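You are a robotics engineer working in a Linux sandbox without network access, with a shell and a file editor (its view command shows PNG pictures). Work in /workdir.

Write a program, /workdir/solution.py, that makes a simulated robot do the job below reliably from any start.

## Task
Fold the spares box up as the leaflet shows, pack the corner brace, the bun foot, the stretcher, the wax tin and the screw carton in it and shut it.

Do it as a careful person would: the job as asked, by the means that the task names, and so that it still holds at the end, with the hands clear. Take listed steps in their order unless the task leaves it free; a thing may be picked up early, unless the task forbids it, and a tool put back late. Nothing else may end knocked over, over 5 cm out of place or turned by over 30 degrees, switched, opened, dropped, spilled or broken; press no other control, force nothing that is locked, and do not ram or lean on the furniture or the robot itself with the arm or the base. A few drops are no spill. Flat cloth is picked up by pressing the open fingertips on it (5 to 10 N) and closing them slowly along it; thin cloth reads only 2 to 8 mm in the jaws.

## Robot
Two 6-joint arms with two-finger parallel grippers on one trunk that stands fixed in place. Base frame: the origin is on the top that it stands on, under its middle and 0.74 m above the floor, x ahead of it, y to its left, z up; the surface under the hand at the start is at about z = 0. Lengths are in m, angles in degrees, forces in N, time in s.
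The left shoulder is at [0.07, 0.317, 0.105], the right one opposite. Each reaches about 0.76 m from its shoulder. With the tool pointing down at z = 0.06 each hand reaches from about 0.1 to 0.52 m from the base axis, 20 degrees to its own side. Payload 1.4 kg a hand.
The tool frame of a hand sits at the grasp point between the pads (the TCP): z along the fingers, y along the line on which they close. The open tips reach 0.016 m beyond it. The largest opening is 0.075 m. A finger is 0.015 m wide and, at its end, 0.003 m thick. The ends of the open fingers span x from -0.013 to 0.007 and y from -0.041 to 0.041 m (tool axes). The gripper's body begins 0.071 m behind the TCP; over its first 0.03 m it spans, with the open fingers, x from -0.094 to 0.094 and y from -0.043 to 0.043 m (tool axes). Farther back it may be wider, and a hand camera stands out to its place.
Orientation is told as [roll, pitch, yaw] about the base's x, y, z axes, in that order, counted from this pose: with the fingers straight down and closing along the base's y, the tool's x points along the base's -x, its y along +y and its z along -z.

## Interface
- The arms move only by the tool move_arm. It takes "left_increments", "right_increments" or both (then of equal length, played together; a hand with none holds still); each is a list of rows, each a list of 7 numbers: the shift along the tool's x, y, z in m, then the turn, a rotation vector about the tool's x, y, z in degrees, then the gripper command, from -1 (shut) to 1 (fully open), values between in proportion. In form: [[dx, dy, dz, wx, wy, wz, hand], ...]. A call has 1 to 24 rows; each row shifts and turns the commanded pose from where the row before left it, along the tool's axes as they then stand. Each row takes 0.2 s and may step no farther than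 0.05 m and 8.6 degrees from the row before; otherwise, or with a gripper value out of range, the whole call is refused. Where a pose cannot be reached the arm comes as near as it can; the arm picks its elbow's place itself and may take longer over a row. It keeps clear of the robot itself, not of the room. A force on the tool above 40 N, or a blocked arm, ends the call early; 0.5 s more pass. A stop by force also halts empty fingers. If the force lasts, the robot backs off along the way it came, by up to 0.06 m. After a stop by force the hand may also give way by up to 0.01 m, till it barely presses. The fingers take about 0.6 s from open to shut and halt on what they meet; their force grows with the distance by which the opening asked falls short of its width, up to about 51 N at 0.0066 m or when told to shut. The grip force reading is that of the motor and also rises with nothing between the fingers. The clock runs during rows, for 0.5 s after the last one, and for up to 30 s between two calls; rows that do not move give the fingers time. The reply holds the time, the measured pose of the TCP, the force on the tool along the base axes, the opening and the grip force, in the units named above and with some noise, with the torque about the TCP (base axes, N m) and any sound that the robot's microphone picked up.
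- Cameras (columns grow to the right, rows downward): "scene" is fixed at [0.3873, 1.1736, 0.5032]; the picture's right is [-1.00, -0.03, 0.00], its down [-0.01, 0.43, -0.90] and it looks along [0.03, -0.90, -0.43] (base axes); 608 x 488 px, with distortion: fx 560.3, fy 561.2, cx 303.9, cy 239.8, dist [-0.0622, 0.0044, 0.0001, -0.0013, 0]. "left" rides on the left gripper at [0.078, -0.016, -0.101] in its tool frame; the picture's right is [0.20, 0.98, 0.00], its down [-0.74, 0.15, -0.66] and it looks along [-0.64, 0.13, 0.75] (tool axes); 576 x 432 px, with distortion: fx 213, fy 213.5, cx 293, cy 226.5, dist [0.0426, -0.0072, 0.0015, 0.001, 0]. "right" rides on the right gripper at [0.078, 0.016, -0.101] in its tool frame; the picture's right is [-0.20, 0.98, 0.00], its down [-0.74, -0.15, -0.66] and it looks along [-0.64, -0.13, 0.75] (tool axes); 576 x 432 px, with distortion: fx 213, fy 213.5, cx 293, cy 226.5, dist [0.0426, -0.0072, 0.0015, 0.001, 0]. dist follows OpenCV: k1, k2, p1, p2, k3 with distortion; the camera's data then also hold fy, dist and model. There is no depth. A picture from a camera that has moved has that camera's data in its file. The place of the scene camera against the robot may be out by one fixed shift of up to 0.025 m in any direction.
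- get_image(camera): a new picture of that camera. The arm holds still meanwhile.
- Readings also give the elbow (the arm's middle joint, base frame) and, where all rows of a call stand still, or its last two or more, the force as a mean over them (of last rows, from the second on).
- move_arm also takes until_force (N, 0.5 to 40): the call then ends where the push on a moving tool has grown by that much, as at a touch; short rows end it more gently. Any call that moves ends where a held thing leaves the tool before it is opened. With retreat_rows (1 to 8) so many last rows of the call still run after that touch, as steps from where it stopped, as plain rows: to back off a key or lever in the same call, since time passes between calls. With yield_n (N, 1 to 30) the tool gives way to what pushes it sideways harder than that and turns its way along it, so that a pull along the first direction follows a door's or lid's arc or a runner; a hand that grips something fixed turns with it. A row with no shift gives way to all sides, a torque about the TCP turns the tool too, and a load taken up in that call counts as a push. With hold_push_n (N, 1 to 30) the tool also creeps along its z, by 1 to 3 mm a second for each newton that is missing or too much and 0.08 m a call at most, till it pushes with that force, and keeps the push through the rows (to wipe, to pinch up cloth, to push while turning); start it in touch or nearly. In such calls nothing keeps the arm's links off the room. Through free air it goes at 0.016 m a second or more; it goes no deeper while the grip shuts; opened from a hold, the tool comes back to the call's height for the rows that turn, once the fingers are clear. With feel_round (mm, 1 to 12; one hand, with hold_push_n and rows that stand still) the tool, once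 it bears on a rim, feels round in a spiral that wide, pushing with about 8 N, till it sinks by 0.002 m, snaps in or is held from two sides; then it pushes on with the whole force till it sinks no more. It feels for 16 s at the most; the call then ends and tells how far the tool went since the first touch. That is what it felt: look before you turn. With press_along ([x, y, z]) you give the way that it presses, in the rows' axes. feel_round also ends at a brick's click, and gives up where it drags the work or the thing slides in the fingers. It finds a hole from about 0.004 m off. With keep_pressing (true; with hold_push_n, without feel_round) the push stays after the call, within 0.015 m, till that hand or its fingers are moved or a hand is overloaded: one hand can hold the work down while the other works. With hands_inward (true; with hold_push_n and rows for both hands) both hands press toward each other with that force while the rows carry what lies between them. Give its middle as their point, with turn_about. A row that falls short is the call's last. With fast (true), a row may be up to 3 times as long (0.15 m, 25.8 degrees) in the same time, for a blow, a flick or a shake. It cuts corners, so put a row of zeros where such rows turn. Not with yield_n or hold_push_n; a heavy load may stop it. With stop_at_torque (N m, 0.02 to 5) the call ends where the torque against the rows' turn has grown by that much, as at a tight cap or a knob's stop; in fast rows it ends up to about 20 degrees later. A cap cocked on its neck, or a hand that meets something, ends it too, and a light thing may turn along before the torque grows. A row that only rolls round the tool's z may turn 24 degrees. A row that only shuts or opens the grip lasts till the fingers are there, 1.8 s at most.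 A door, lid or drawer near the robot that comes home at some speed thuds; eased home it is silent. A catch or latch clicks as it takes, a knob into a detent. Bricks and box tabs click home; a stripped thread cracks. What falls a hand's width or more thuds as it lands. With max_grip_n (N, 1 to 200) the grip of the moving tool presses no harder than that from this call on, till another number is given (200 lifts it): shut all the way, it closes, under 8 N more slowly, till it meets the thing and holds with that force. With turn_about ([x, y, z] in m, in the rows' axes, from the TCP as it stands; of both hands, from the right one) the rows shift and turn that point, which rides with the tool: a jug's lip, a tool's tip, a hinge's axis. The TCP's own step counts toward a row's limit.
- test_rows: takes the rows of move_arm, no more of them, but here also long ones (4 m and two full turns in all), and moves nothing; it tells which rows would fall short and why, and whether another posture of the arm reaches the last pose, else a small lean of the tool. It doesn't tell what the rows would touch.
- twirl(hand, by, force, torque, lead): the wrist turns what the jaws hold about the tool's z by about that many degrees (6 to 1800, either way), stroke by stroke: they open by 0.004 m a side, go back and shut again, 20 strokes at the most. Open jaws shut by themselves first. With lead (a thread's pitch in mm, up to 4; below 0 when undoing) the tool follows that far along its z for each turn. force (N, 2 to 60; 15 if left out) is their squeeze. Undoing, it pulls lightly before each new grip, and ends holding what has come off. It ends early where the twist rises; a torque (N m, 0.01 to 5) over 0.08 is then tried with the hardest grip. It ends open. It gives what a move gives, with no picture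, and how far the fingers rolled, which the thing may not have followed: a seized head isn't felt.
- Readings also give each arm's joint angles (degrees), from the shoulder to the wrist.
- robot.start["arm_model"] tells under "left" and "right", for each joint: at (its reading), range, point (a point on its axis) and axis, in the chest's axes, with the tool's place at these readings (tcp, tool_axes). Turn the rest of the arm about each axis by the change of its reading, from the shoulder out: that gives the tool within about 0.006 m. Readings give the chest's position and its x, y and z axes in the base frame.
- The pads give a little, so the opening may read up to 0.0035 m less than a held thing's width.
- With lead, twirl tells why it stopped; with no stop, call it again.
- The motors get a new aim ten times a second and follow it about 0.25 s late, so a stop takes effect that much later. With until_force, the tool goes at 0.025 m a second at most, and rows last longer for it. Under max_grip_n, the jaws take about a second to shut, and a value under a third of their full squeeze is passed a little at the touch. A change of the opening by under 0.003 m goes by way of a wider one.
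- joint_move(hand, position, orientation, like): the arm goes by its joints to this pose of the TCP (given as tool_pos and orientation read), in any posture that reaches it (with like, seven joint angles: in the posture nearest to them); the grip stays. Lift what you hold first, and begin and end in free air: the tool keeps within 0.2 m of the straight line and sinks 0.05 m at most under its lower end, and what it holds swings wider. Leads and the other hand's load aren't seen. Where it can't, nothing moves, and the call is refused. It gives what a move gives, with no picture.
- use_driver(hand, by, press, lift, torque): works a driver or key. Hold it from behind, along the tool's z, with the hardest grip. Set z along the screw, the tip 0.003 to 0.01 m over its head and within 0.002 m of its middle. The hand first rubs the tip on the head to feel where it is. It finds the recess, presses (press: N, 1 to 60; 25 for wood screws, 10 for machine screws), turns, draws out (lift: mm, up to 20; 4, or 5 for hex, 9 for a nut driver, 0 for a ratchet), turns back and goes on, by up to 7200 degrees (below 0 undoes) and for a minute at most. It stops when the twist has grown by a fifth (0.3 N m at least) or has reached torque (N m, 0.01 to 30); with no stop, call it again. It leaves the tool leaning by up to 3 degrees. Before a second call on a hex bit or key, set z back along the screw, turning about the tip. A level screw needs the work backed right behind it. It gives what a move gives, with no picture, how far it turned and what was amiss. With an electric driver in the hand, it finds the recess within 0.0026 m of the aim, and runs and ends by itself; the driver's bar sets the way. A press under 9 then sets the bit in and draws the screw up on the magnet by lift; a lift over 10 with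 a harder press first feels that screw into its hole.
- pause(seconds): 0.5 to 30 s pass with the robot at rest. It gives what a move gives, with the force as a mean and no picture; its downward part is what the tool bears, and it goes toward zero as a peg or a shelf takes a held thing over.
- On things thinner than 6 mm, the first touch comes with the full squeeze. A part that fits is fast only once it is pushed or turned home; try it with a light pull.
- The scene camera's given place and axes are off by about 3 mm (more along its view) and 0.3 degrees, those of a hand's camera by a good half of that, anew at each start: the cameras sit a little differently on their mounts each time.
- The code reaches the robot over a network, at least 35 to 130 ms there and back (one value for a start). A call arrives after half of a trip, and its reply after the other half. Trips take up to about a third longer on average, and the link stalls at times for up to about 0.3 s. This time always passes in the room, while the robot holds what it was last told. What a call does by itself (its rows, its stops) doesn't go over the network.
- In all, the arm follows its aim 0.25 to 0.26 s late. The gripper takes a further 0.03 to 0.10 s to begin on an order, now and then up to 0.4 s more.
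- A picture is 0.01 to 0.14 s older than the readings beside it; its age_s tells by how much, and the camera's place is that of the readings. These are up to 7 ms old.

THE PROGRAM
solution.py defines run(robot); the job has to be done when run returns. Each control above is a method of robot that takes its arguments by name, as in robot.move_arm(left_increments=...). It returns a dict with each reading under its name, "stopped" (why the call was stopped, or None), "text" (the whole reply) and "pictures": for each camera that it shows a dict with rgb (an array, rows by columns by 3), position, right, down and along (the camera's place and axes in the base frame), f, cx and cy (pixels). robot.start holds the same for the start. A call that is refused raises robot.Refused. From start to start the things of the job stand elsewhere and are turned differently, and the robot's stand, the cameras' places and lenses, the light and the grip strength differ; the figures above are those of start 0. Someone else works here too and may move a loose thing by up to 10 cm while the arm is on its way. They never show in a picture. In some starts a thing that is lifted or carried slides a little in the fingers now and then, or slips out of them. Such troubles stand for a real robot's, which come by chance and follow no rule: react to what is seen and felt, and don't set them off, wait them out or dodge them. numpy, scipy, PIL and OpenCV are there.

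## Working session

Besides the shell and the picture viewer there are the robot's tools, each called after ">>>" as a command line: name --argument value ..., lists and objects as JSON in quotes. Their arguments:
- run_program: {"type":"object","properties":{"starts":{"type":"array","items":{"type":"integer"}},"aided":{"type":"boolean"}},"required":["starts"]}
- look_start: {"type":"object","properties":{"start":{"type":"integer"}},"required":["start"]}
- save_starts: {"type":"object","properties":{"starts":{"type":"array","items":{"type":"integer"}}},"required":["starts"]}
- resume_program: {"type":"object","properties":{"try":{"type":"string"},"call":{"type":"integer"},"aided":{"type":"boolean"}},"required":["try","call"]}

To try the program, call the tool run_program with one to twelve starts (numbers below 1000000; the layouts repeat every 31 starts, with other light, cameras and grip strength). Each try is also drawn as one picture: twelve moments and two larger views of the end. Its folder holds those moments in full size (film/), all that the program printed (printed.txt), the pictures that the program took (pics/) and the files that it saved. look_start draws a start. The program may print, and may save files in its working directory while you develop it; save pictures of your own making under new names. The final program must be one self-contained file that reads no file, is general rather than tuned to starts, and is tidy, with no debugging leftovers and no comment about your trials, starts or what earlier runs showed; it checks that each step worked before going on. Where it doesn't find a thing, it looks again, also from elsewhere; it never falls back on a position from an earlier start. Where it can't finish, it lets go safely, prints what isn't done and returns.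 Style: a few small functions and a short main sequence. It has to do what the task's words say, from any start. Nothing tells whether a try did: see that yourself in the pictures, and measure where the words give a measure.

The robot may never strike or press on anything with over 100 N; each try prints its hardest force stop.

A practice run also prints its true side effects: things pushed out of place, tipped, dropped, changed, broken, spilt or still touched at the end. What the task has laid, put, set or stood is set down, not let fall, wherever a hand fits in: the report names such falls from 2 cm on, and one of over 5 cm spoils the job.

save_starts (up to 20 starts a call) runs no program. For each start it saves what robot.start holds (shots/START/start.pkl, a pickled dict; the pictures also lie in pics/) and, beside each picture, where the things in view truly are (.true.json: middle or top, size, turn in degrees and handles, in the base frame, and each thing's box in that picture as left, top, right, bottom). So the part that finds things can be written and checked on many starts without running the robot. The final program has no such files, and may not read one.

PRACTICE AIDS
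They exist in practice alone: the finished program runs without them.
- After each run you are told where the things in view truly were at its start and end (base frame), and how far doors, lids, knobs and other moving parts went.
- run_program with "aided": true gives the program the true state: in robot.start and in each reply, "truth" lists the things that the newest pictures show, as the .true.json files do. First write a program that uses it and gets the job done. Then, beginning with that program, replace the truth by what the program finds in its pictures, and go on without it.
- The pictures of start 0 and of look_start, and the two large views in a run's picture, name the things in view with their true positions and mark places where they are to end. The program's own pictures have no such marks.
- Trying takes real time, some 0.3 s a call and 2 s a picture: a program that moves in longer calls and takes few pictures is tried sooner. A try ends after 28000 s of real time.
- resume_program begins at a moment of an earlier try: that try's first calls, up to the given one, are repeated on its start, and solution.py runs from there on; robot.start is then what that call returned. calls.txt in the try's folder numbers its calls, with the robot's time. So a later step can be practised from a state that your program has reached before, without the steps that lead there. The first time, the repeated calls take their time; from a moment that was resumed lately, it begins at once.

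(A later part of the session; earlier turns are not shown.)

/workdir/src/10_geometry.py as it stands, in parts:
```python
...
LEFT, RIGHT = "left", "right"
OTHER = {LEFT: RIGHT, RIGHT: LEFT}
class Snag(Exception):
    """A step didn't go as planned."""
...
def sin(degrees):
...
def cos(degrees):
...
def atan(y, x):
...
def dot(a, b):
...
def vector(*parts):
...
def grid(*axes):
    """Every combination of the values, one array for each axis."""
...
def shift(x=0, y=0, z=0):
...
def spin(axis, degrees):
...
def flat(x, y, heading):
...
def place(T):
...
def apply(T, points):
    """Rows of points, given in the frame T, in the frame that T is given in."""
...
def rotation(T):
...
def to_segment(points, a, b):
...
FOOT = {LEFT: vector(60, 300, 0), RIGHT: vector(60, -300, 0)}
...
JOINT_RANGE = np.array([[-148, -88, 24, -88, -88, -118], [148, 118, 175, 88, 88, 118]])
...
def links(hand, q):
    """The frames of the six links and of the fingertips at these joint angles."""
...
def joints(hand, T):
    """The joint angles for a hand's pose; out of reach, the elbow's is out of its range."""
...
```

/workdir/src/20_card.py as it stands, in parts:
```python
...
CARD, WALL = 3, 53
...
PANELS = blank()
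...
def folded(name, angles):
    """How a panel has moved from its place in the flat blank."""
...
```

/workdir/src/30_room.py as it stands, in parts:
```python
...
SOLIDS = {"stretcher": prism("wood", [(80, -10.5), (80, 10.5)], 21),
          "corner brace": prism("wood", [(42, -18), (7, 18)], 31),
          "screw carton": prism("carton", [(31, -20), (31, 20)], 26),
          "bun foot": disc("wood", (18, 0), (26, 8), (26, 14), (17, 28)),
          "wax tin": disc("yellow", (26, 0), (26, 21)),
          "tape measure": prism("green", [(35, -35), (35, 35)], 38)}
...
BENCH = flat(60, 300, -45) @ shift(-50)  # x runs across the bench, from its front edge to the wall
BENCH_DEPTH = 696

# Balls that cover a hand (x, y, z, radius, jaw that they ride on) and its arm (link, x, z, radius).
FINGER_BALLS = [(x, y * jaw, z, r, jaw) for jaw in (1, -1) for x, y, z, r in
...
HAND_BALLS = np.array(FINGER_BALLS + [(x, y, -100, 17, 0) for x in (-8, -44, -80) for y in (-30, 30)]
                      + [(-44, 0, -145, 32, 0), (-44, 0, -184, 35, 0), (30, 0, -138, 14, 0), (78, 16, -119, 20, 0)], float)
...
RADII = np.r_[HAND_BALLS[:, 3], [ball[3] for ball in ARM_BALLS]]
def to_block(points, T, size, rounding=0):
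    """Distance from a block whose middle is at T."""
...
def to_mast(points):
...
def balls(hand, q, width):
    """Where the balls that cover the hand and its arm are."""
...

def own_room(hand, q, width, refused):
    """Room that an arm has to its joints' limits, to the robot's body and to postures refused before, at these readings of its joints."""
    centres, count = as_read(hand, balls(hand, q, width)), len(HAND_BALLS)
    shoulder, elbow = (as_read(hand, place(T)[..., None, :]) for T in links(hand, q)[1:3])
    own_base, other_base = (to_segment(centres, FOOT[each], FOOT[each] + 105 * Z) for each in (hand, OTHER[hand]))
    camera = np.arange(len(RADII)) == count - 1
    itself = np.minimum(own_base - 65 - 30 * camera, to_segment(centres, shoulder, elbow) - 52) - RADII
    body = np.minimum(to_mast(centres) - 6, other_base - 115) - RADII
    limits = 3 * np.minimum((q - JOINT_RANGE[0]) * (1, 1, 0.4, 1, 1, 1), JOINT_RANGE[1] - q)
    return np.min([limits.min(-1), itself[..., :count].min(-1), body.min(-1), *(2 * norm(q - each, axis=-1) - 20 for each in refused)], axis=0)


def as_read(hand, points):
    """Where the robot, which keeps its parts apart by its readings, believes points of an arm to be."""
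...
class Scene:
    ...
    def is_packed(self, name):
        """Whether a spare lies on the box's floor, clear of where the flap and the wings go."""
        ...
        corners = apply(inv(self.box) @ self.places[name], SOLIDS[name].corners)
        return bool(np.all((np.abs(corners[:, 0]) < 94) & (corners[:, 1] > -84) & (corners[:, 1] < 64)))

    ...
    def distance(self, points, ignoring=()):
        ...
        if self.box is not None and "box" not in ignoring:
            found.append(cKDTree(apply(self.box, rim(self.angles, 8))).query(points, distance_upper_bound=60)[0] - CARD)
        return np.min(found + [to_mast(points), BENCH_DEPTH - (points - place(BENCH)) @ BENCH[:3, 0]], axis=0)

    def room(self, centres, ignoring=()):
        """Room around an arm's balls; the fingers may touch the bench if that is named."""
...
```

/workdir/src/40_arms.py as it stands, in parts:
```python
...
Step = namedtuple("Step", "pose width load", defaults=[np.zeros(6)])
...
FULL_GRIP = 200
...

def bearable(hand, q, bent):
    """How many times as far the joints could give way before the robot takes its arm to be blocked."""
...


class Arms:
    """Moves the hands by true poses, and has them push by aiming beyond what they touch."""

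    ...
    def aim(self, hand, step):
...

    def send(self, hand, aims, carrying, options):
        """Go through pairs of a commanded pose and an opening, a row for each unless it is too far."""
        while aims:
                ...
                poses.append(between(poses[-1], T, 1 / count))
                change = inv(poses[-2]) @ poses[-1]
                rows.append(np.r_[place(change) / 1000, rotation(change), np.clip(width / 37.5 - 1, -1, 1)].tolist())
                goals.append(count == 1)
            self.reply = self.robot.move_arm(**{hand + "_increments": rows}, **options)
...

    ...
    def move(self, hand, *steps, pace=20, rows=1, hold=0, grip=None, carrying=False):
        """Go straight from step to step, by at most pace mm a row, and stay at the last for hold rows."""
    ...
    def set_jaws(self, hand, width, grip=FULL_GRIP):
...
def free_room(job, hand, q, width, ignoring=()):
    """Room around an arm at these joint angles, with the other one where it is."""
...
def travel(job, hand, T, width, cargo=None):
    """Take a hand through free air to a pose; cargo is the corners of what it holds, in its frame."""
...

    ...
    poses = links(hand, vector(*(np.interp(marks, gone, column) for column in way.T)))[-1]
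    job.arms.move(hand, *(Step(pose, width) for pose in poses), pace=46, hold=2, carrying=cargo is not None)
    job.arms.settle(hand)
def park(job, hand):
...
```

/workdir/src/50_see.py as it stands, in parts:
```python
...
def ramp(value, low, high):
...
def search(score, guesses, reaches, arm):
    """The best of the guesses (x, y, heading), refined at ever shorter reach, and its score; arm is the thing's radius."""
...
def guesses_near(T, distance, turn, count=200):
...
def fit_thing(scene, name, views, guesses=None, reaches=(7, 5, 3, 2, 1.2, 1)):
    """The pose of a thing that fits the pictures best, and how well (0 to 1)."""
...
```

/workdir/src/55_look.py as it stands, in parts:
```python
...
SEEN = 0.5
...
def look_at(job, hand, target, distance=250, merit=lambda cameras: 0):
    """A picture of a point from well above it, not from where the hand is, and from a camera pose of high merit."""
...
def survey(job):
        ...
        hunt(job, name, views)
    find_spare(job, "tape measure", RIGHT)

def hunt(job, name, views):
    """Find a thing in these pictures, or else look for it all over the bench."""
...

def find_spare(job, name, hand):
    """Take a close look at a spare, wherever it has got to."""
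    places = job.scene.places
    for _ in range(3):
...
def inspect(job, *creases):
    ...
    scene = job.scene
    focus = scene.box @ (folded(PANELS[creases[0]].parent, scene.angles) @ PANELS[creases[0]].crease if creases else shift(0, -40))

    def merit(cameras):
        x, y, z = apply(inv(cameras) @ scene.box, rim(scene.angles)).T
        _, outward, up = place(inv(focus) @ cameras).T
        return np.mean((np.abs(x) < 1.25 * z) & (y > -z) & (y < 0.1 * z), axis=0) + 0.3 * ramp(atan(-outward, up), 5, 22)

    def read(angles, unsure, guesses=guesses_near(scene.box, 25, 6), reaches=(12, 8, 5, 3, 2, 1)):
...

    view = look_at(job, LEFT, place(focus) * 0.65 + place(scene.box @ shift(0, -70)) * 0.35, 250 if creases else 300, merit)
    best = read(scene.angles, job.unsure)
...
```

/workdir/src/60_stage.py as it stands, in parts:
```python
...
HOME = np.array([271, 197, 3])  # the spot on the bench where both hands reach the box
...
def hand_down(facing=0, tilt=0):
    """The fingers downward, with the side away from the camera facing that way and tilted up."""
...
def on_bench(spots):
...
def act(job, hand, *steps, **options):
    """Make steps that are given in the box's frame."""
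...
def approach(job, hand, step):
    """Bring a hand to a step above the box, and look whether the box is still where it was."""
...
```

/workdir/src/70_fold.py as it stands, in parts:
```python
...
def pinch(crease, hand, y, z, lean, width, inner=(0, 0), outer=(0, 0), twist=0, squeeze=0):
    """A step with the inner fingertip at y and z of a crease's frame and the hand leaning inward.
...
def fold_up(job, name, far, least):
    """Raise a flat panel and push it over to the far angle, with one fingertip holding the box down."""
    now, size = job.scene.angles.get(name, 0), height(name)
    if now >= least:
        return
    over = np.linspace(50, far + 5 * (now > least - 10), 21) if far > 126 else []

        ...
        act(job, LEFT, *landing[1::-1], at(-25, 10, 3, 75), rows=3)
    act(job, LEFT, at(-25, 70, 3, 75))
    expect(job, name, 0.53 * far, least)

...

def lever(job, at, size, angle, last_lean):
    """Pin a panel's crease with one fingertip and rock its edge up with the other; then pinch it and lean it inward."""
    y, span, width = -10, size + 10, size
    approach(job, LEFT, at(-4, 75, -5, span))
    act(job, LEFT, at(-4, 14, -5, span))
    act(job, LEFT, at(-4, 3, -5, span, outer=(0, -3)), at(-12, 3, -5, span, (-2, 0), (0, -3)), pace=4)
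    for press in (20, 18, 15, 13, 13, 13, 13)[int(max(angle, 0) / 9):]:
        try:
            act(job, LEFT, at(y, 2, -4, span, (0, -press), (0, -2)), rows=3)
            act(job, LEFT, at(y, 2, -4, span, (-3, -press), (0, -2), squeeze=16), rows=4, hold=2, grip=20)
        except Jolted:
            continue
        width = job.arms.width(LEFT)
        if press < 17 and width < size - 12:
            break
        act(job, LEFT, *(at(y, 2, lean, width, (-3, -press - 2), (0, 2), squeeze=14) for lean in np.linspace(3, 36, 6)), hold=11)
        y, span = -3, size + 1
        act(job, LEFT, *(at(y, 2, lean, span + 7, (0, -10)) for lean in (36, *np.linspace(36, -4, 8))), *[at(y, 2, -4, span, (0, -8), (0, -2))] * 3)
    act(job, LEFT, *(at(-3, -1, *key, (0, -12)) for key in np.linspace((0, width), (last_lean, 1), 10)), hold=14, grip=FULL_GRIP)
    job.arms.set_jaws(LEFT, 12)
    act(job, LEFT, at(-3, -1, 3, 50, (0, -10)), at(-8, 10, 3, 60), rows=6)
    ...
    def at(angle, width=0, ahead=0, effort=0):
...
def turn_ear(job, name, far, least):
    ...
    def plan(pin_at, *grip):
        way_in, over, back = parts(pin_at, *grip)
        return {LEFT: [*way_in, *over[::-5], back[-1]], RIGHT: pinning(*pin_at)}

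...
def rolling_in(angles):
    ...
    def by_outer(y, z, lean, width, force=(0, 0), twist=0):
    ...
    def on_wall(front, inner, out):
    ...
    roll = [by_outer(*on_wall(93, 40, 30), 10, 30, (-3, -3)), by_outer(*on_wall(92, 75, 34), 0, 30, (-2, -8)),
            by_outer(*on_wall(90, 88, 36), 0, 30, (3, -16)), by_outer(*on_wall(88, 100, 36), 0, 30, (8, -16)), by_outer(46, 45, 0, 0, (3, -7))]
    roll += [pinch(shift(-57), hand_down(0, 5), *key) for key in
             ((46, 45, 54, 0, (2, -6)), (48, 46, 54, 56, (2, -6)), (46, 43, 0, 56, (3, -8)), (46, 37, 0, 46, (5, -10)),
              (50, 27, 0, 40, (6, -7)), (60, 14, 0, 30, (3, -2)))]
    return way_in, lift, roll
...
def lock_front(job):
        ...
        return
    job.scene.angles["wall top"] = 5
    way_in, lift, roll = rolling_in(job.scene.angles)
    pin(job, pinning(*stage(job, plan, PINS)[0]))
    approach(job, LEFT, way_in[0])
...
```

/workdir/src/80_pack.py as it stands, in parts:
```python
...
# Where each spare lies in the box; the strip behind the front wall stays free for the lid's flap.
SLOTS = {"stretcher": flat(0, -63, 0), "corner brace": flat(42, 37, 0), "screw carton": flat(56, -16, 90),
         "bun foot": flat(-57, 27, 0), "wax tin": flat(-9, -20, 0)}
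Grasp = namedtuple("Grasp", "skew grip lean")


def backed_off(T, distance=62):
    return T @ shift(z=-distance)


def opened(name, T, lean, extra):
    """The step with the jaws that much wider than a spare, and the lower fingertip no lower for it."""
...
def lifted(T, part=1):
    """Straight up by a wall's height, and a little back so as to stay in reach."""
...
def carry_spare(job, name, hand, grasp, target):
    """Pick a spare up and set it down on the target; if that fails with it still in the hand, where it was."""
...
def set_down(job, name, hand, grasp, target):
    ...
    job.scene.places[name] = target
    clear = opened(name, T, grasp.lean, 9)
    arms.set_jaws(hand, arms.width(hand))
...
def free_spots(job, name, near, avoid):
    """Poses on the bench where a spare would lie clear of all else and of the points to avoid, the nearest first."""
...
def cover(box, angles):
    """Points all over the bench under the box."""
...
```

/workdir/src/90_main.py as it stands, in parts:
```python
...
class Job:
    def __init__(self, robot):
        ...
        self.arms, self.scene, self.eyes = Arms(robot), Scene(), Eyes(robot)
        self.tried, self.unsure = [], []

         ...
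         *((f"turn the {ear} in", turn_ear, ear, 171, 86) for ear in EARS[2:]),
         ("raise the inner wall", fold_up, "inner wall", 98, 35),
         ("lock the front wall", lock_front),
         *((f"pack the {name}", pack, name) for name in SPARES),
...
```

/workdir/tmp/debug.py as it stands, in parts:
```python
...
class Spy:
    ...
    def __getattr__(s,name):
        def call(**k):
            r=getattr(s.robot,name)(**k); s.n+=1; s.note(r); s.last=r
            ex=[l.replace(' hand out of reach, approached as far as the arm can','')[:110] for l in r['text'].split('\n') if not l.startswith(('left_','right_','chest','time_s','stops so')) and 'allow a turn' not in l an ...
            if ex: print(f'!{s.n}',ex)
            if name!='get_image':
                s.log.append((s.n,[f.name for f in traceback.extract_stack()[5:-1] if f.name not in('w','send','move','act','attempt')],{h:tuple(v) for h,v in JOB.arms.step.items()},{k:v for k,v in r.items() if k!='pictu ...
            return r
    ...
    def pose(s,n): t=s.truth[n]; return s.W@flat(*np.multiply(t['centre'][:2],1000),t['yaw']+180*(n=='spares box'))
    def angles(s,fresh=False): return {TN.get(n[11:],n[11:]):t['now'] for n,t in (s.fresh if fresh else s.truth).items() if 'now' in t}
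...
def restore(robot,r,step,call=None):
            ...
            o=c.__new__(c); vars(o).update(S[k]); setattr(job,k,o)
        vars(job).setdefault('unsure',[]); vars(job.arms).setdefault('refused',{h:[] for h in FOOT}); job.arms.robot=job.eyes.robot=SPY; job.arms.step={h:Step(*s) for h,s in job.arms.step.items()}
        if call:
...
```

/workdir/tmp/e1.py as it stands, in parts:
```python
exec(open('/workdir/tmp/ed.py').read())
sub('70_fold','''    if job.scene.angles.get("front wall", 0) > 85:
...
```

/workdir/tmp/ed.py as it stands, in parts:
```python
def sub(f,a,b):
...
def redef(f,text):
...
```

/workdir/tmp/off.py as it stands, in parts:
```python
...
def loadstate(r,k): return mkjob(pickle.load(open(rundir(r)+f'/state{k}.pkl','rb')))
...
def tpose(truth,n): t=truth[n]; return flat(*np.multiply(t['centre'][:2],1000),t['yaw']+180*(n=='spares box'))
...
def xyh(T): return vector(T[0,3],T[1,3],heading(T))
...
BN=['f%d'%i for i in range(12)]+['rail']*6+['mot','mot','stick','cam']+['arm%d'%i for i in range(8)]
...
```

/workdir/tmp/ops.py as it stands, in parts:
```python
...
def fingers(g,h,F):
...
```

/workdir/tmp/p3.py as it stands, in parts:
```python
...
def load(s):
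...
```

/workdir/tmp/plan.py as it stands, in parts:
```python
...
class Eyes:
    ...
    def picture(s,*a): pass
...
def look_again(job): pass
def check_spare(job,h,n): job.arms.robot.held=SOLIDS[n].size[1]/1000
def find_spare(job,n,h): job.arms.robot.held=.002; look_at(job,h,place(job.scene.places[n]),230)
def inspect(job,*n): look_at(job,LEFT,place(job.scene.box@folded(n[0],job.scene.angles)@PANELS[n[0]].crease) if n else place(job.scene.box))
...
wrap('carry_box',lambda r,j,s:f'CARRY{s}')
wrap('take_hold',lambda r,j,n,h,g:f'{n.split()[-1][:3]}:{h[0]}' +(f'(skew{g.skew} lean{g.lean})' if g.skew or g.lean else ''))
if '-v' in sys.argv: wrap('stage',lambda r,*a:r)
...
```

View /workdir/tmp/a.png

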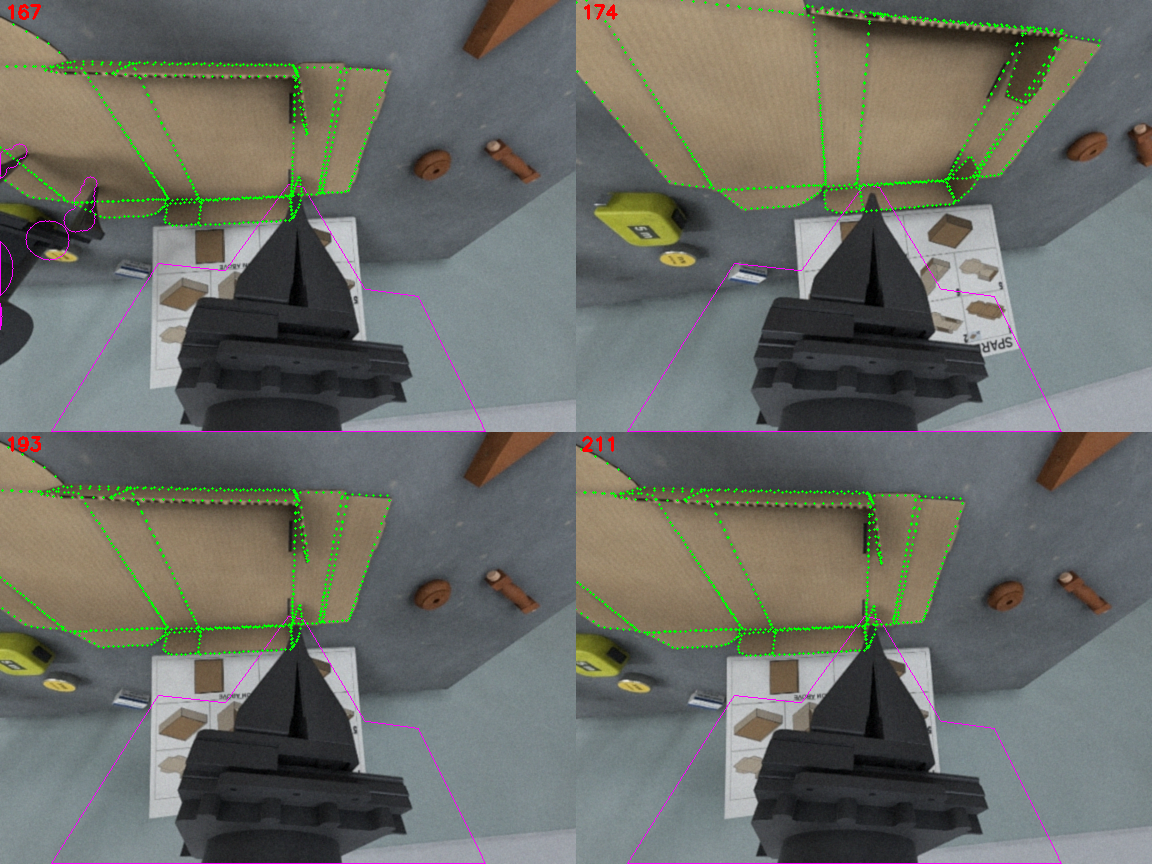

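```bash
cd /workdir && for a in "11 121 126 right" "11 139 143 right" "11 252 258 inner" "13 82 88 left" "15 210 215 inner" "30 126 131 left" "8 76 81 left"; do set -- $a; n="$4 side"; [ $4 = inner ] && n="inner wall"; python3 tmp/lg.py 95.$1 $2 $3 "$n" -q | sed 's/box [0-9-]* [0-9-]* [0-9-]*//; s/fold_up.lever l//' | cut -c1-140; echo; done
```

```text
121  cmd -121 36 0 is -127 31 1 drot -1 1 0 w 52 52 F 0 0 10  23.1 q 27 -1 131 39 2 -20
122  cmd -121 36 0 is -127 31 1 drot -2 1 0 w 52 52 F 0 1 18  23.1 q 27 -1 131 39 2 -20
123  cmd -119 35 0 is -124 30 1 drot -1 1 -1 w 36 44 F -4 0 19  23.3 q 27 -1 131 39 1 -20
124  cmd -112 36 15 is -115 32 20 drot -1 0 -1 w 30 34 F -3 0 18  70.6 q 4 22 108 68 35 -45
125  cmd -125 34 0 is -122 31 20 drot -40 1 8 w 52 50 F 3 2 1  35.2 q 5 22 108 68 35 -44
126 let_go l cmd -122 31 20 is -122 29 20 drot 0 0 0 w 52 52 F 0 0 1  35.2 q 5 22 108 68 35 -44

139  cmd -122 15 0 is -128 13 1 drot -1 0 0 w 52 53 F 1 1 12  47.6 q 26 -5 135 39 2 -20
140  cmd -123 14 0 is -129 12 1 drot -1 0 0 w 52 52 F 1 0 18  47.3 q 26 -5 135 39 2 -20
141  cmd -118 15 0 is -119 13 1 drot 0 0 0 w 36 37 F -4 1 17  47.0 q 26 -5 135 39 1 -21
142  cmd -91 16 -1 is -114 15 5 drot 33 0 -7 w 1 26 F -1 -1 1  62.9 q 20 -3 132 42 8 -25
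143 let_go l cmd -105 13 5 is -102 15 6 drot 1 0 0 w 1 2 F 1 0 1  90.6 q 20 -3 132 42 7 -25

252  cmd -2 155 15 is -3 156 17 drot 0 0 0 w 31 40 F 0 3 15  48.1 q 0 11 127 8 14 56
253  cmd -2 164 0 is -4 166 0 drot -1 1 0 w 50 50 F 1 0 10  21.9 q 12 37 80 60 -11 59
254  cmd -2 164 0 is -5 166 0 drot -1 1 0 w 50 50 F 0 -3 17  21.9 q 12 37 80 60 -11 59
255  cmd -2 162 0 is -3 162 0 drot 0 1 0 w 34 42 F 0 3 17  22.7 q 12 38 80 61 -12 59
256  cmd -2 154 14 is -3 154 17 drot 0 0 0 w 28 37 F 0 2 16  60.7 q 0 11 127 8 14 55
257  cmd -1 164 0 is -1 163 21 drot -41 0 8 w 50 49 F -1 1 0  29.9 q 0 11 127 6 15 56
258 let_go l cmd -1 163 21 is -1 160 20 drot 1 0 0 w 50 50 F 0 0 0  29.8 q 0 11 127 7 14 56

82  cmd 116 -37 15 is 118 -30 16 drot 0 -1 1 w 31 41 F 3 2 16  62.7 q 5 23 109 52 -37 -4
83  cmd 123 -37 0 is 128 -29 -1 drot 1 -1 0 w 52 53 F 2 1 10  31.0 q -14 31 94 65 -2 -28
84  cmd 123 -37 0 is 128 -29 -2 drot 1 -2 0 w 52 52 F -1 1 15  31.0 q -14 31 94 65 -2 -28
85  cmd 121 -37 0 is 122 -28 -1 drot 0 -2 0 w 36 39 F 3 0 14  32.8 q -14 31 94 65 0 -28
86  cmd 96 -37 -1 is 121 -32 1 drot -39 -1 -6 w 1 47 F 0 2 3  31.3 q -14 30 94 66 -1 -27
87 let_go l cmd 113 -31 1 is 107 -31 14 drot -2 0 0 w 1 4 F 0 2 7  78.8 q -14 29 93 69 1 -28
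88 let_go r cmd 449 -207 289 is 449 -207 289 drot 0 0 0 w 0 0 F 0 0 -2  78.8 q 31 -20 85 75 0 0

210  cmd 0 163 0 is -2 167 0 drot -1 1 0 w 50 50 F 0 -1 17  21.6 q 13 42 73 63 -11 59
211  cmd 0 162 0 is -1 163 0 drot 0 0 0 w 34 43 F -1 2 18  22.5 q 13 42 72 64 -12 59
212  cmd 0 154 15 is -1 155 16 drot 0 0 0 w 29 38 F 0 3 16  60.3 q 2 14 122 8 13 56
213  cmd 0 165 0 is 1 166 22 drot -42 0 8 w 50 51 F 0 0 3  29.0 q 2 14 123 6 15 57
214 let_go l cmd 2 167 22 is -1 164 21 drot 1 0 0 w 50 53 F -1 -2 0  28.8 q 2 14 122 7 14 56
215 let_go r cmd 264 -366 287 is 264 -366 287 drot 0 0 0 w 0 0 F 0 0 0  28.8 q 32 -20 85 75 0 0

126  cmd -129 34 11 is -130 34 12 drot 0 0 0 w 61 62 F 0 0 0  82.4 q 24 -10 138 30 4 -23
127  cmd -121 34 0 is -128 31 3 drot -1 0 1 w 61 62 F -4 -2 10  82.4 q 22 -9 139 29 6 -24
128  cmd -123 34 0 is -131 24 -3 drot -2 2 1 w 61 62 F 2 -2 25  82.3 q 22 -8 139 31 7 -24
129  cmd -123 32 0 is -127 31 3 drot -1 0 1 w 45 50 F -1 0 3  82.2 q 22 -8 139 29 7 -24
130  cmd -125 30 0 is -132 22 -3 drot -2 2 1 w 61 61 F 0 1 22  82.1 q 22 -7 139 30 7 -25
131  cmd -122 32 0 is -125 27 -1 drot -1 1 1 w 45 49 F -4 1 24  82.0 q 22 -8 139 29 6 -25

76  cmd 114 -17 17 is 119 -20 16 drot 0 1 -1 w 37 46 F 6 1 18  40.1 q 3 -1 138 19 -30 -28
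77  cmd 125 -17 0 is 129 -19 1 drot 1 0 0 w 52 52 F 0 0 8  16.0 q -20 14 114 46 10 -39
78  cmd 125 -17 0 is 129 -20 1 drot 1 1 0 w 52 52 F -2 -1 19  16.0 q -20 14 114 46 9 -39
79  cmd 126 -17 0 is 129 -18 5 drot 1 0 0 w 36 41 F 1 2 0  17.5 q -20 14 114 46 10 -39
80  cmd 126 -17 0 is 134 -18 1 drot 2 1 -1 w 52 52 F 0 -2 17  5.5 q -20 15 113 46 9 -40
81  cmd 126 -17 0 is 129 -18 1 drot 1 0 0 w 36 41 F 5 1 16  5.1 q -20 15 113 46 10 -40
```

```bash
cd /workdir && python3 - <<'EOF'
exec(open('/workdir/tmp/off.py').read())
np.set_printoptions(precision=0)
LAY=pickle.load(open('/workdir/tmp/layouts.pkl','rb'))
for s,n in ((25,'bun foot'),(30,'corner brace')):
    print(s,LAY[s][n]['centre'],open(f'/workdir/runs/095_start{s}/printed.txt').read()[:330])
    for k in (1,2,3,9):
        j=loadstate(f'95.{s}',k); print(k,xyh(j.scene.places[n]),xyh(tpose(j.truth,n)))
for s,k in ((5,6),(13,6)):
    L,err=pickle.load(open(f'/workdir/runs/095_start{s}/log.pkl','rb')); j=loadstate(f'95.{s}',k); a=j.arms
    for n,st,step,rep,hs in L:
        if 'other arm' in rep['text']:
            a.reply=rep; print(s,n,[l for l in rep['text'].split('\n') if 'other arm' in l][0][-130:])
            cl=balls(LEFT,a.angles(LEFT),0); cr=balls(RIGHT,a.angles(RIGHT),70); d=norm(cl[:,None]-cr,axis=-1)-RADII[:,None]-RADII; i,k=np.unravel_index(d.argmin(),d.shape); print(d.min(),BN[i],BN[k],a.angles(LEFT),a.angles(RIGHT))
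EOF
```

```text
25 [0.552, 0.462, 0.014] |0@0 |1@62 (35,-10,180) LS=83 |2@93 pick SC:r s0 l0 w40 pick BF:l s0 l0 w51 CARRY[269. 207.   2.]->[264. 207.   3.] |3@139 (35,22,0) RS=82 |4@169 ((30,-245,125,25),25,(-90,10)) LFE=80 |5@185 ((30,-245,125,25),0,(90,0)) RFE=79/None |6@196 ((50,-262,100,35),0,(-90,10)) LBE=88 |7@212 ((30,-245,125,25),25,(90,0)) RBE=91 |8@228 (0,12
1 [547. 466. 139.] [552. 462. 127.]
2 [547. 466. 139.] [552. 462. 127.]
3 [374. -94. 110.] [379. -95.  22.]
9 [374. -94. 110.] [379. -95.  22.]
30 [0.552, 0.332, 0.016] |0@0 |1@62 (-15,0,180) LS=82 |2@94 pick CB:l s0 l0 w36 CARRY[272. 203.   3.]->[266. 205.   2.] |3@123 (35,22,0) RS=82 |4@155 ((30,-245,125,25),25,(-90,0)) LFE=80 |5@171 ((30,-245,125,25),0,(90,0)) RFE=78/None |6@182 ((50,-262,100,35),0,(-90,10)) LBE=88 |7@198 ((30,-245,100,25),25,(90,12)) RBE=92 |8@214 CARRY[263. 183.   1.]->[26
1 [ 555.  326. -142.] [ 552.  332. -142.]
2 [ 555.  326. -142.] [ 552.  332. -142.]
3 [372. -23.  75.] [371. -18.  76.]
9 [372. -23.  75.] [371. -18.  76.]
5 190  out of reach, approached as far as the arm can: row 3 (row 3: the arm would meet the other arm; short by 0.006 m and 5.0 degrees)
-7.6659333340339835 cam rail [-30.  13. 107.  58.   9. -62.] [ 70.  11. 122.  13.  -8.  12.]
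13 194  out of reach, approached as far as the arm can: row 3 (row 3: the arm would meet the other arm; short by 0.004 m and 3.0 degrees)
-8.090228751788015 cam rail [-28.  14. 106.  58.   9. -62.] [ 68.  13. 120.  13.  -6.   9.]
```

```bash
cd /workdir && cat > tmp/body7.py <<'EOF'
exec(open('/workdir/tmp/off.py').read())
np.set_printoptions(precision=0)
from scipy.optimize import least_squares
B,OK=pickle.load(open('/workdir/tmp/body6.pkl','rb')); OK0,BAD0=pickle.load(open('/workdir/tmp/body.pkl','rb'))
def prep(S):
    C=np.array([balls(h,q,w)[:22] for h,q,w in S]); L=np.array([inv(links(h,q)[0]) for h,q,w in S]); F=np.array([FOOT[h] for h,q,w in S])
    return apply(L,C),C-F[:,None],C-F[:,None]*(1,-1,1),C
def G(x,P,parts=False):
    R=RADII[:22].copy(); R[21]+=x[9]; R[[4,5,10,11]]+=x[10]
    d=np.array([to_segment(P[0],vector(x[0],0,x[1]),vector(x[2],0,x[3]))-x[4]-R]+[to_segment(p,vector(x[5],x[6],x[7]),vector(x[5],-x[6],x[7]))-x[8]-R for p in P[1:3]]+[to_mast(P[3])-6-R]).min(-1)
    return d if parts else d.min(0)
P=prep([(RIGHT,q,w) for w,q in B+B[-5:]*3]); PB=prep([b[:3] for b in BAD0]); PO=prep(OK0)
for x0 in ([30,-4,28,18,42,16,83,40,29,0,0],[30,-4,28,18,42,0,64,0,60,0,0]):
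    x=least_squares(lambda x:np.r_[G(x,P),(x-x0)/10],x0,loss='soft_l1',f_scale=4).x; m=G(x,P)
    print(x,np.percentile(m,[0,2,10,50,90,98,100]),m[-5:]); d=G(x,PB,1); print(' bad',[(b[0][0],int(k),round(v)) for b,k,v in zip(BAD0,d.argmin(0),d.min(0))]); d=G(x,PO,1); print(' ok',len(OK0),np.sort(d,axis=1)[:,:6].round().tolist())
EOF
python3 tmp/body7.py
```

```text
[ 36. -18.  31.  18.  31.  23.  81.  42.  20.   6.   5.] [-14.  -9.  -6.   0.   6.  12.  21.] [2. 0. 1. 4. 1.]
 bad [('r', 3, 9), ('l', 0, 80), ('l', 0, 84), ('r', 1, -7), ('r', 2, 5), ('r', 2, 5), ('r', 2, 5), ('r', 2, 5), ('r', 1, -6), ('r', 3, 36), ('r', 1, 19), ('r', 0, 18), ('r', 0, 18), ('r', 0, 18), ('r', 2, 11), ('r', 2, 11), ('r', 2, 10), ('r', 2, 11)]
 ok 6933 [[10.0, 10.0, 10.0, 10.0, 10.0, 10.0], [-7.0, -7.0, -6.0, -6.0, -2.0, -1.0], [4.0, 5.0, 5.0, 5.0, 5.0, 5.0], [1.0, 1.0, 1.0, 1.0, 2.0, 2.0]]
[ 36. -18.  32.  18.  30.  23.  81.  42.  21.   6.   5.] [-14.  -9.  -6.   0.   6.  12.  21.] [2. 0. 1. 4. 1.]
 bad [('r', 3, 9), ('l', 0, 80), ('l', 0, 83), ('r', 1, -7), ('r', 2, 5), ('r', 2, 5), ('r', 2, 5), ('r', 2, 5), ('r', 1, -6), ('r', 3, 36), ('r', 1, 19), ('r', 0, 18), ('r', 0, 18), ('r', 0, 18), ('r', 2, 11), ('r', 2, 11), ('r', 2, 10), ('r', 2, 11)]
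 ok 6933 [[10.0, 10.0, 10.0, 10.0, 10.0, 10.0], [-8.0, -7.0, -6.0, -6.0, -2.0, -1.0], [5.0, 5.0, 5.0, 5.0, 5.0, 5.0], [1.0, 1.0, 1.0, 1.0, 2.0, 2.0]]
```

```bash
cd /workdir && cp -r src tmp/src095 && cat > tmp/e.py <<'EOF'
exec(open('/workdir/tmp/ed.py').read())
redef('30_room','''def own_room(hand, q, width, refused):
    """Room that an arm has to its joints' limits, to the robot's body and to postures refused before, at these readings of its joints."""
    centres, count, frames = as_read(hand, balls(hand, q, width)), len(HAND_BALLS), links(hand, q)
    shoulder, elbow = (as_read(hand, place(T)[..., None, :]) for T in frames[1:3])
    own_base, other_base = (to_segment(centres, FOOT[each], FOOT[each] + 105 * Z) for each in (hand, OTHER[hand]))
    mount = to_segment(centres - FOOT[hand], vector(23, -81, 42), vector(23, 81, 42))
    camera = np.arange(len(RADII)) == count - 1
    itself = np.min([own_base - 65 - 24 * camera, mount - 21, to_segment(centres, shoulder, elbow) - 52], axis=0) - RADII
    body = np.minimum(to_mast(centres) - 6, other_base - 115) - RADII
    limits = 3 * np.minimum((q - JOINT_RANGE[0]) * (1, 1, 0.4, 1, 1, 1), JOINT_RANGE[1] - q)
    wrist_ahead = dot(place(frames[4] - frames[0]), frames[0][..., :3, 0]) - 50
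    return np.min([limits.min(-1), wrist_ahead, itself[..., :count].min(-1), body.min(-1),
                   *(2 * norm(q - each, axis=-1) - 20 for each in refused)], axis=0)''')
sub('30_room','''distance_upper_bound=60)[0] - CARD)
''','''distance_upper_bound=60)[0] - CARD)
            if self.angles.get("back wall", 0) > 20:
                found.append(to_block(points, self.box @ shift(z=UNDER_LID[2] / 2), UNDER_LID))
''')
sub('30_room','''BENCH_DEPTH = 696
''','''BENCH_DEPTH = 696
UNDER_LID = np.array([200, 165, 72])  # what the box takes up with its lid shut or ajar
''')
sub('40_arms','''                change = inv(poses[-2]) @ poses[-1]
                rows.append(np.r_[place(change) / 1000, rotation(change), np.clip(width / 37.5 - 1, -1, 1)].tolist())
''','''                rows.append(row(*poses[-2:], width))
''')
sub('40_arms','''class Arms:''','''def row(A, B, width):
    change = inv(A) @ B
    return np.r_[place(change) / 1000, rotation(change), np.clip(width / 37.5 - 1, -1, 1)].tolist()


class Arms:''')
sub('40_arms','''    def send(self''','''    def reaches(self, hand, step):
        """Ask the robot whether it would go all the way to a step, coming in along the fingers."""
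        way = np.linspace(self.angles(hand), joints(hand, backed_off(step.pose)), 9)[1:]
        poses = [self.command[hand], *(self.aim(hand, Step(T, 0)) for T in (*links(hand, way)[-1], step.pose @ shift(z=2)))]
        rows = [row(A, B, step.width) for A, B in zip(poses, poses[1:])]
        return not re.search(rf"short: row [\\d, ]*{len(rows)}", self.robot.test_rows(**{hand + "_increments": rows})["text"])

    def send(self''')
sub('80_pack','''def backed_off(T, distance=62):
    return T @ shift(z=-distance)


''','')
sub('40_arms','''def bearable(''','''def backed_off(T, distance=62):
    return T @ shift(z=-distance)


def bearable(''')
sub('40_arms','''    job.arms.move(hand, *(Step(pose, width) for pose in poses), pace=46''','''    widths = np.where(marks < min(30, gone[-1] / 2), job.arms.step[hand].width, width)
    job.arms.move(hand, *map(Step, poses, widths), pace=46''')
sub('55_look','''    focus = scene.box @ (folded(PANELS[creases[0]].parent, scene.angles) @ PANELS''','''    focus = scene.box @ (folded(creases[0], scene.angles) @ PANELS''')
sub('55_look','''        _, outward, up = place(inv(focus) @ cameras).T
        return np.mean((np.abs(x) < 1.25 * z) & (y > -z) & (y < 0.1 * z), axis=0) + 0.3 * ramp(atan(-outward, up), 5, 22)
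''','''        along, up, inward = place(inv(focus) @ cameras).T
        askew = ramp(np.abs(atan(inward, np.hypot(along, up)) - 28), 5, 25) * bool(creases)
        return np.mean((np.abs(x) < 1.25 * z) & (y > -z) & (y < 0.1 * z), axis=0) - 0.5 * askew
''')
sub('55_look',"250 if creases else 300","250 if creases and not job.unsure else 300")
# folding
sub('70_fold','''    if now >= least:
        return
    over = np''','''    if now >= least and name in job.creased:
        return
    over = np''')
sub('70_fold','''    act(job, LEFT, at(-25, 70, 3, 75))
    expect''','''    job.creased.add(name)
    act(job, LEFT, at(-25, 70, 3, 75))
    expect''')
sub('90_main',"self.tried, self.unsure = [], []","self.tried, self.unsure, self.creased = [], [], set()")
redef('70_fold','''def lever(job, at, size, angle, last_lean):
    """Pin a panel's crease with one fingertip and rock its edge up with the other; then pinch it and lean it inward."""
    y, span, width = -10, size + 10, size
    approach(job, LEFT, at(-4, 75, -5, span))
    act(job, LEFT, at(-4, 14, -5, span))
    act(job, LEFT, at(-4, 3, -5, span, outer=(0, -3)), at(-12, 3, -5, span, (-2, 0), (0, -3)), pace=4)
    for press in (20, 18, 15, 13, 13, 13, 13)[int(max(angle, 0) / 9):]:
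        with suppress(Jolted):
            act(job, LEFT, at(y, 2, -4, span, (0, -press), (0, -2)), rows=3)
            act(job, LEFT, at(y, 2, -4, span, (-3, -press), (0, -2), squeeze=16), rows=4, hold=2, grip=20)
            width = job.arms.width(LEFT)
            if press < 17 and width < size - 12:
                break
            act(job, LEFT, *(at(y, 2, lean, width, (-3, -press - 2), (0, 2), squeeze=14) for lean in np.linspace(3, 36, 6)), hold=11)
            y, span = -3, size + 1
            act(job, LEFT, *(at(y, 2, lean, span + 7, (0, -10)) for lean in (36, *np.linspace(36, -4, 8))),
                *[at(y, 2, -4, span, (0, -8), (0, -2))] * 3)
    act(job, LEFT, *(at(-3, -1, *key, (0, -12)) for key in np.linspace((0, width), (last_lean, 1), 10)), hold=14, grip=FULL_GRIP)
    job.arms.set_jaws(LEFT, 12)
    act(job, LEFT, at(-3, -1, 3, 50, (0, -10)), at(-8, 10, 3, 60), rows=6)''')
sub('70_fold',"*over[::-5], back","*over[::-3], back")
sub('70_fold','''            by_outer(*on_wall(90, 88, 36), 0, 30, (3, -16)), by_outer(*on_wall(88, 100, 36), 0, 30, (8, -16)), by_outer(46, 45, 0, 0, (3, -7))]
    roll += [pinch(shift(-57), hand_down(0, 5), *key) for key in
             ((46, 45, 54, 0, (2, -6)), (48, 46, 54, 56, (2, -6)), (46, 43, 0, 56, (3, -8)), (46, 37, 0, 46, (5, -10)),
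              (50, 27, 0, 40, (6, -7)), (60, 14, 0, 30, (3, -2)))]''','''            by_outer(*on_wall(90, 85, 34), 0, 30, (5, -14)), by_outer(48, 57, 0, 0, (3, -7))]
    roll += [pinch(shift(-57), hand_down(0, 5), *key) for key in
             ((48, 57, 32, 0, (2, -6)), (50, 57, 32, 56, (2, -6)), (48, 53, -10, 56, (3, -7)), (47, 45, -5, 44, (3, -8)),
              (46, 37, 0, 44, (5, -10)), (50, 27, 0, 40, (6, -7)), (60, 14, 0, 30, (3, -2)))]''')
sub('70_fold','''        return
    job.scene.angles["wall top"] = 5
''','''        return
    if job.scene.angles.get("front wall", 0) < 15:
        fold_up(job, "inner wall", 98, 38)
    job.scene.angles["wall top"] = 5
''')
sub('90_main','''         ("raise the inner wall", fold_up, "inner wall", 98, 35),
''','''         ("raise the inner wall", fold_up, "inner wall", 98, 38),
''')
# packing
sub('80_pack','''"screw carton": flat(56, -16, 90),
         "bun foot": flat(-57, 27, 0), "wax tin": flat(-9, -20, 0)}
Grasp = namedtuple("Grasp", "skew grip lean")''','''"screw carton": flat(-46, -22, 0),
         "bun foot": flat(-48, 33, 0), "wax tin": flat(38, -17, 0)}
Grasp = namedtuple("Grasp", "skew grip lean span")''')
redef('80_pack','''def opened(grasp, spare, extra):
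    """The step with the jaws that much wider than a spare at this pose, and the lower fingertip no lower for it."""
    width = np.minimum(grasp.span + extra, 75)
    return Step(shift(z=np.abs(sin(grasp.lean)) * (width - grasp.span) / 2) @ spare @ grasp.grip, width)


def grasps(job, name, hand):
    """The ways in which a hand can grip a spare where it lies, the best first."""
    length, width, tall = SOLIDS[name].size
    facings, skews = (15, [0]) if SOLIDS[name].rounding else (90 if length < 65 else 180, [0, -12, 12, -24, 24])
    facing, skew, tilt, lean, along = grid(np.arange(0, 360, facings), skews, np.r_[-32:40:8, 40:53:3], [0, -12, 12, -22, 22, -30, 30],
                                           [0, -35, 35, -58, 58] if length > 100 else [0])
    span, lowest = np.where(facing % 180, length, width), 1.5 + 6 * np.abs(sin(tilt))
    highest = tall - 3 - span * np.abs(sin(lean)) / cos(lean)
    low = np.minimum(lowest + (tall - 21) * (SOLIDS[name].rounding == 0) / 2, (lowest + highest) / 2)
    grip = (flat(along, 0, facing) @ shift((tall / 2 - low) * np.tan(np.radians(tilt - 20)), 4 * sin(lean), low + np.abs(sin(lean)) * span / 2)
            @ spin(X, lean) @ hand_down(0, tilt))
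    T, opening, _ = opened(Grasp(skew, grip, lean, span), job.scene.places[name] @ spin(Z, skew), 24)
    q = joints(hand, T)
    room = np.minimum(free_room(job, hand, q, opening, [name, "bench"]), free_room(job, hand, joints(hand, backed_off(T)), opening))
    cost = (np.abs(tilt - 18) / 3 + np.abs(lean) + np.abs(skew) + np.abs(along) / 2 + span + 2 * np.maximum(48 - q[:, 2], 0)
            - 2.5 * np.minimum(room, 12))
    return [Grasp(skew[k], grip[k], lean[k], span[k]) for k in np.argsort(cost) if room[k] > 0 and highest[k] > lowest[k]]


def transfer(job, name, targets, hands, squarely=False):
    """Move a spare to the first of the targets that a hand can set it down on; False if there is none."""
    for hand in hands:
        best, most = None, -3
        for grasp in [g for g in grasps(job, name, hand) if not squarely or (abs(g.lean) <= 12 and not g.skew)][:80]:
            T, opening, _ = opened(grasp, targets, 9)
            room = np.full(len(T), 6.0)
            for part in (0, 1, 0.5, 0.25, 0.75):
                if (hopeful := room > most + 1).any():
                    found = free_room(job, hand, joints(hand, lifted(T[hopeful], part)), opening, [name, "bench"])
                    room[hopeful] = np.minimum(room[hopeful], found)
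            if room.max() > most + 1 and job.arms.reaches(hand, opened(grasp, job.scene.places[name] @ spin(Z, grasp.skew), 24)):
                best, most = (grasp, targets[np.argmax(room)]), room.max()
            if most > 2:
                break
        if best:
            carry_spare(job, name, hand, *best)
            return True
    return False


def take_hold(job, name, hand, grasp):
    arms, places = job.arms, job.scene.places

    def around(extra, distance=0):
        T, width, _ = opened(grasp, places[name] @ spin(Z, grasp.skew), extra)
        return Step(backed_off(T, distance), width)

    travel(job, hand, *around(24, 62)[:2])
    check_spare(job, hand, name, around(0).pose)
    arms.move(hand, *(around(24, distance) for distance in (40, 22, 10, 3, 0)), rows=3, hold=3)
    arms.move(hand, around(0), rows=5, grip=20)
    if abs(arms.set_jaws(hand, 0, grip=20) - grasp.span + 1) > 5 + abs(grasp.lean) / 4:
        raise Snag(f"the {name} isn't gripped right")


def set_aside(job, name, avoid):
    """Move a spare out of the way of the points to avoid, and of the box at home."""
    hand = find_spare(job, name)
    near = 0.85 * place(job.scene.places[name]) + 0.15 * FOOT[hand]
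    if not transfer(job, name, free_spots(job, name, near, np.vstack([avoid, cover(on_bench(HOME), {})])), [hand, OTHER[hand]]):
        raise Snag(f"the {name} is in the way and can't be moved")
    find_spare(job, name)


def pack(job, name):
    """Lay a spare in its place in the box, by way of a handier one if need be."""
    scene = job.scene
    slots = scene.box @ shift(z=CARD) @ SLOTS[name] @ spin(Z, np.arange(0, 360, 15 if SOLIDS[name].rounding else 180))
    for _ in range(5):
        hand = find_spare(job, name)
        astray = norm(apply(slots - scene.places[name], SOLIDS[name].corners)[..., :2], axis=-1).max(-1).min()
        if astray < 12 and scene.is_packed(name):
            return
        if transfer(job, name, slots, [hand], squarely=True):
            continue
        if scene.is_packed(name) and astray < 20:
            return
        if hand == RIGHT:
            handier = scene.box @ shift(10, -205, CARD) @ spin(Z, np.arange(0, 360, 15))
        else:
            handier = free_spots(job, name, 0.6 * place(scene.places[name]) + 0.4 * FOOT[LEFT], np.zeros((0, 3)))
        if not transfer(job, name, handier, [hand, OTHER[hand]]):
            break
    if not scene.is_packed(name):
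        raise Snag(f"no hand can bring the {name} to the box")''')
sub('80_pack','''        raise
    find_spare(job, name, hand)
''','''        raise
''')
sub('80_pack',"clear = opened(name, T, grasp.lean, 9)","clear = opened(grasp, target, 9)")
sub('30_room',"(corners[:, 1] < 64)","(corners[:, 1] < 67)")
redef('55_look','''def check_spare(job, hand, name, grip):
    """Look whether a spare is still where it was, and correct its place across the jaws of a hand that is to grip it at this pose."""
    before = job.scene.places[name]
    T, score = fit_thing(job.scene, name, [job.eyes.picture(job, hand)], guesses_near(before, 8, 8), (4, 2, 1.2, 1))
    off, sideways = place(T @ inv(before) @ grip - grip), grip[:3, 1] * (1, 1, 0)
    if score < 0.3 or norm(off) > 12:
        raise Snag(f"the {name} has moved")
    job.scene.places[name] = shift(*(sideways * dot(off, sideways))) @ before


def find_spare(job, name):
    """Take a close look at a spare, wherever it has got to, and tell which hand is nearer to it."""
    places = job.scene.places
    for _ in range(3):
        before = places[name]
        hand = min(FOOT, key=lambda each: norm(place(before) - FOOT[each]))
        park(job, OTHER[hand])
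        view = look_at(job, hand, place(before), 160 + 0.65 * SOLIDS[name].size[0])
        T, score = fit_thing(job.scene, name, [view], np.vstack([guesses_near(before, reach, 180, 3000) for reach in (25, 70)]))
        if score > SEEN and norm(place(T - before)) < 25:
            places[name] = T
            return hand
        hunt(job, name, [view])
    raise Snag(f"the {name} can't be made out")''')
sub('55_look','find_spare(job, "tape measure", RIGHT)','find_spare(job, "tape measure")')
sub('fake','''def check_spare(job,h,n): job.arms.robot.held=SOLIDS[n].size[1]/1000
def find_spare(job,n,h): job.arms.robot.held=.002; look_at(job,h,place(job.scene.places[n]),230)''','') if 0 else None
sub('plan','''def check_spare(job,h,n): job.arms.robot.held=SOLIDS[n].size[1]/1000
def find_spare(job,n,h): job.arms.robot.held=.002; look_at(job,h,place(job.scene.places[n]),230)''','''def check_spare(job,h,n,g): pass
_th=take_hold
def take_hold(job,n,h,g): job.arms.robot.held=g.span/1000; _th(job,n,h,g)
Arms.reaches=lambda *a:True
def find_spare(job,n):
    h=min(FOOT,key=lambda e:norm(place(job.scene.places[n])-FOOT[e])); park(job,OTHER[h]); job.arms.robot.held=.002; look_at(job,h,place(job.scene.places[n]),230); return h''')
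sub('plan',"""+(f'(skew{g.skew} lean{g.lean})' if g.skew or g.lean else ''))""","""+(f'(s{g.skew} l{g.lean})' if g.skew or g.lean else '')+'(long)'*bool(g.span>60)+f'(e{j.arms.angles(h)[2]:.0f})'*bool(j.arms.angles(h)[2]<40))""")
sub('debug',"r=getattr(s.robot,name)(**k); s.n+=1;","""r=getattr(s.robot,name)(**k); s.n+=1
            if name=='test_rows':
                if 'short' in r['text']: print('T-',end=' ')
                return r
           """)
for f in('debug','off'): sub(f,"vars(job).setdefault('unsure',[]);","vars(job).setdefault('creased',{n for n,a in job.scene.angles.items() if a>35});")
EOF
python3 tmp/e.py; export OMP_NUM_THREADS=1; (python3 tmp/plan.py '[0,2,15,16,22,23,28]' > tmp/p0.txt 2>&1 &  python3 tmp/plan.py '[4,13,24,26,30,25,14]' > tmp/p1.txt 2>&1; wait); cat tmp/p0.txt tmp/p1.txt | sed -E 's/(\|[0-9]+ )+/| /g; s/ +/ /g'
```

```text
0 [202. 218. 12.] | tin:r CARRY[267. 199. 2.] | str:l | bra:l(s0 l12) | car:r(long) car:l(long) | foo:l | tin:r | CARRY[265. 426. -1.] | CARRY[271. 197. 3.] | CARRY[271. 215. 4.] [371c 746s cpu60]
2 [141. 165. 14.] | bra:l CARRY[265. 202. 1.] | str:l | bra:l | car:r(s0 l12)(long) *** FAIL pack the screw carton there is no clear way [210c 408s cpu46]
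15 [196. 240. 19.] | CARRY[267. 199. 2.] | str:l(s0 l12) | bra:l(s0 l22) bra:l | car:r(s0 l12) car:l(long) | foo:l | tin:r | CARRY[265. 426. -1.] | CARRY[271. 197. 3.] | CARRY[271. 215. 4.] [372c 750s cpu60]
16 [223. 205. 1.] | CARRY[261. 186. -1.] | CARRY[285. 184. -6.] | str:l(s0 l12) | bra:l(s0 l12) | car:r car:l(long) | foo:l | tin:r tin:l | CARRY[265. 426. -1.] | CARRY[269. 194. 3.] | CARRY[257. 207. 6.] [382c 766s cpu87]
22 [223. 238. -14.] | CARRY[267. 199. 2.] | str:l(s0 l12) | bra:l | car:r car:l(long) | foo:l | tin:r | CARRY[265. 426. -1.] | CARRY[271. 197. 3.] | CARRY[271. 215. 4.] [360c 725s cpu59]
23 [259. 204. -33.] | CARRY[267. 199. 2.] | str:l(s0 l30) str:l | bra:l(s0 l12) | car:r car:l(long) | foo:l(s0 l12) | tin:r(s0 l-12) | CARRY[265. 426. -1.] | CARRY[271. 197. 3.] | CARRY[271. 215. 4.] [371c 738s cpu56]
28 [231. 240. -5.] | CARRY[267. 199. 2.] | str:l(s0 l-22) str:l | bra:l(s0 l12) | car:r(s0 l12)(long) | foo:l | tin:r tin:l | CARRY[265. 426. -1.] | CARRY[271. 197. 3.] | CARRY[271. 215. 4.] [366c 731s cpu57]
4 [189. 220. 18.] | CARRY[267. 199. 2.] | str:l(s24 l30)(e38) str:l | bra:l(s0 l12) | car:r car:l(long) | foo:l | tin:r | CARRY[265. 426. -1.] | CARRY[271. 197. 3.] | CARRY[271. 215. 4.] [370c 738s cpu62]
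13 [237. 234. -31.] | CARRY[267. 199. 2.] | str:l | bra:l(s0 l30)(e29) bra:l | car:r(s0 l12)(long) | foo:l | tin:r | CARRY[265. 426. -1.] | CARRY[271. 197. 3.] | CARRY[271. 215. 4.] [357c 727s cpu55]
24 [230. 195. -16.] | CARRY[267. 199. 2.] | str:l(s0 l30) str:l | bra:l(s0 l12) | car:r car:l(long) | foo:l | tin:r | CARRY[265. 426. -1.] | CARRY[271. 197. 3.] | CARRY[271. 215. 4.] [371c 742s cpu65]
26 [225. 255. -32.] | CARRY[267. 199. 2.] | str:l(s0 l12)(e38) | bra:l(s0 l12) | car:r car:l(long) | foo:l | tin:r | CARRY[265. 426. -1.] | CARRY[271. 197. 3.] | CARRY[271. 215. 4.] [357c 722s cpu62]
30 [157. 198. -33.] | bra:l CARRY[267. 199. 2.] | str:l(s0 l30) str:l | bra:l(s0 l12) | car:r car:l(long) | foo:l | tin:r | CARRY[265. 426. -1.] | CARRY[271. 197. 3.] | CARRY[271. 215. 4.] [388c 765s cpu63]
25 [165. 246. 40.] | car:r CARRY[267. 199. 2.] | str:l(s0 l12) | bra:l(s0 l12) | car:r car:l(long) | foo:l | tin:r | CARRY[265. 426. -1.] | CARRY[271. 197. 3.] | CARRY[271. 215. 4.] [370c 742s cpu56]
14 [218. 143. 12.] | str:l foo:l CARRY[271. 197. 3.] | str:l | bra:l bra:l | car:r car:l(long) | foo:l | tin:r(s0 l12) | CARRY[265. 426. -1.] | CARRY[271. 197. 3.] | [390c 781s cpu60]
```

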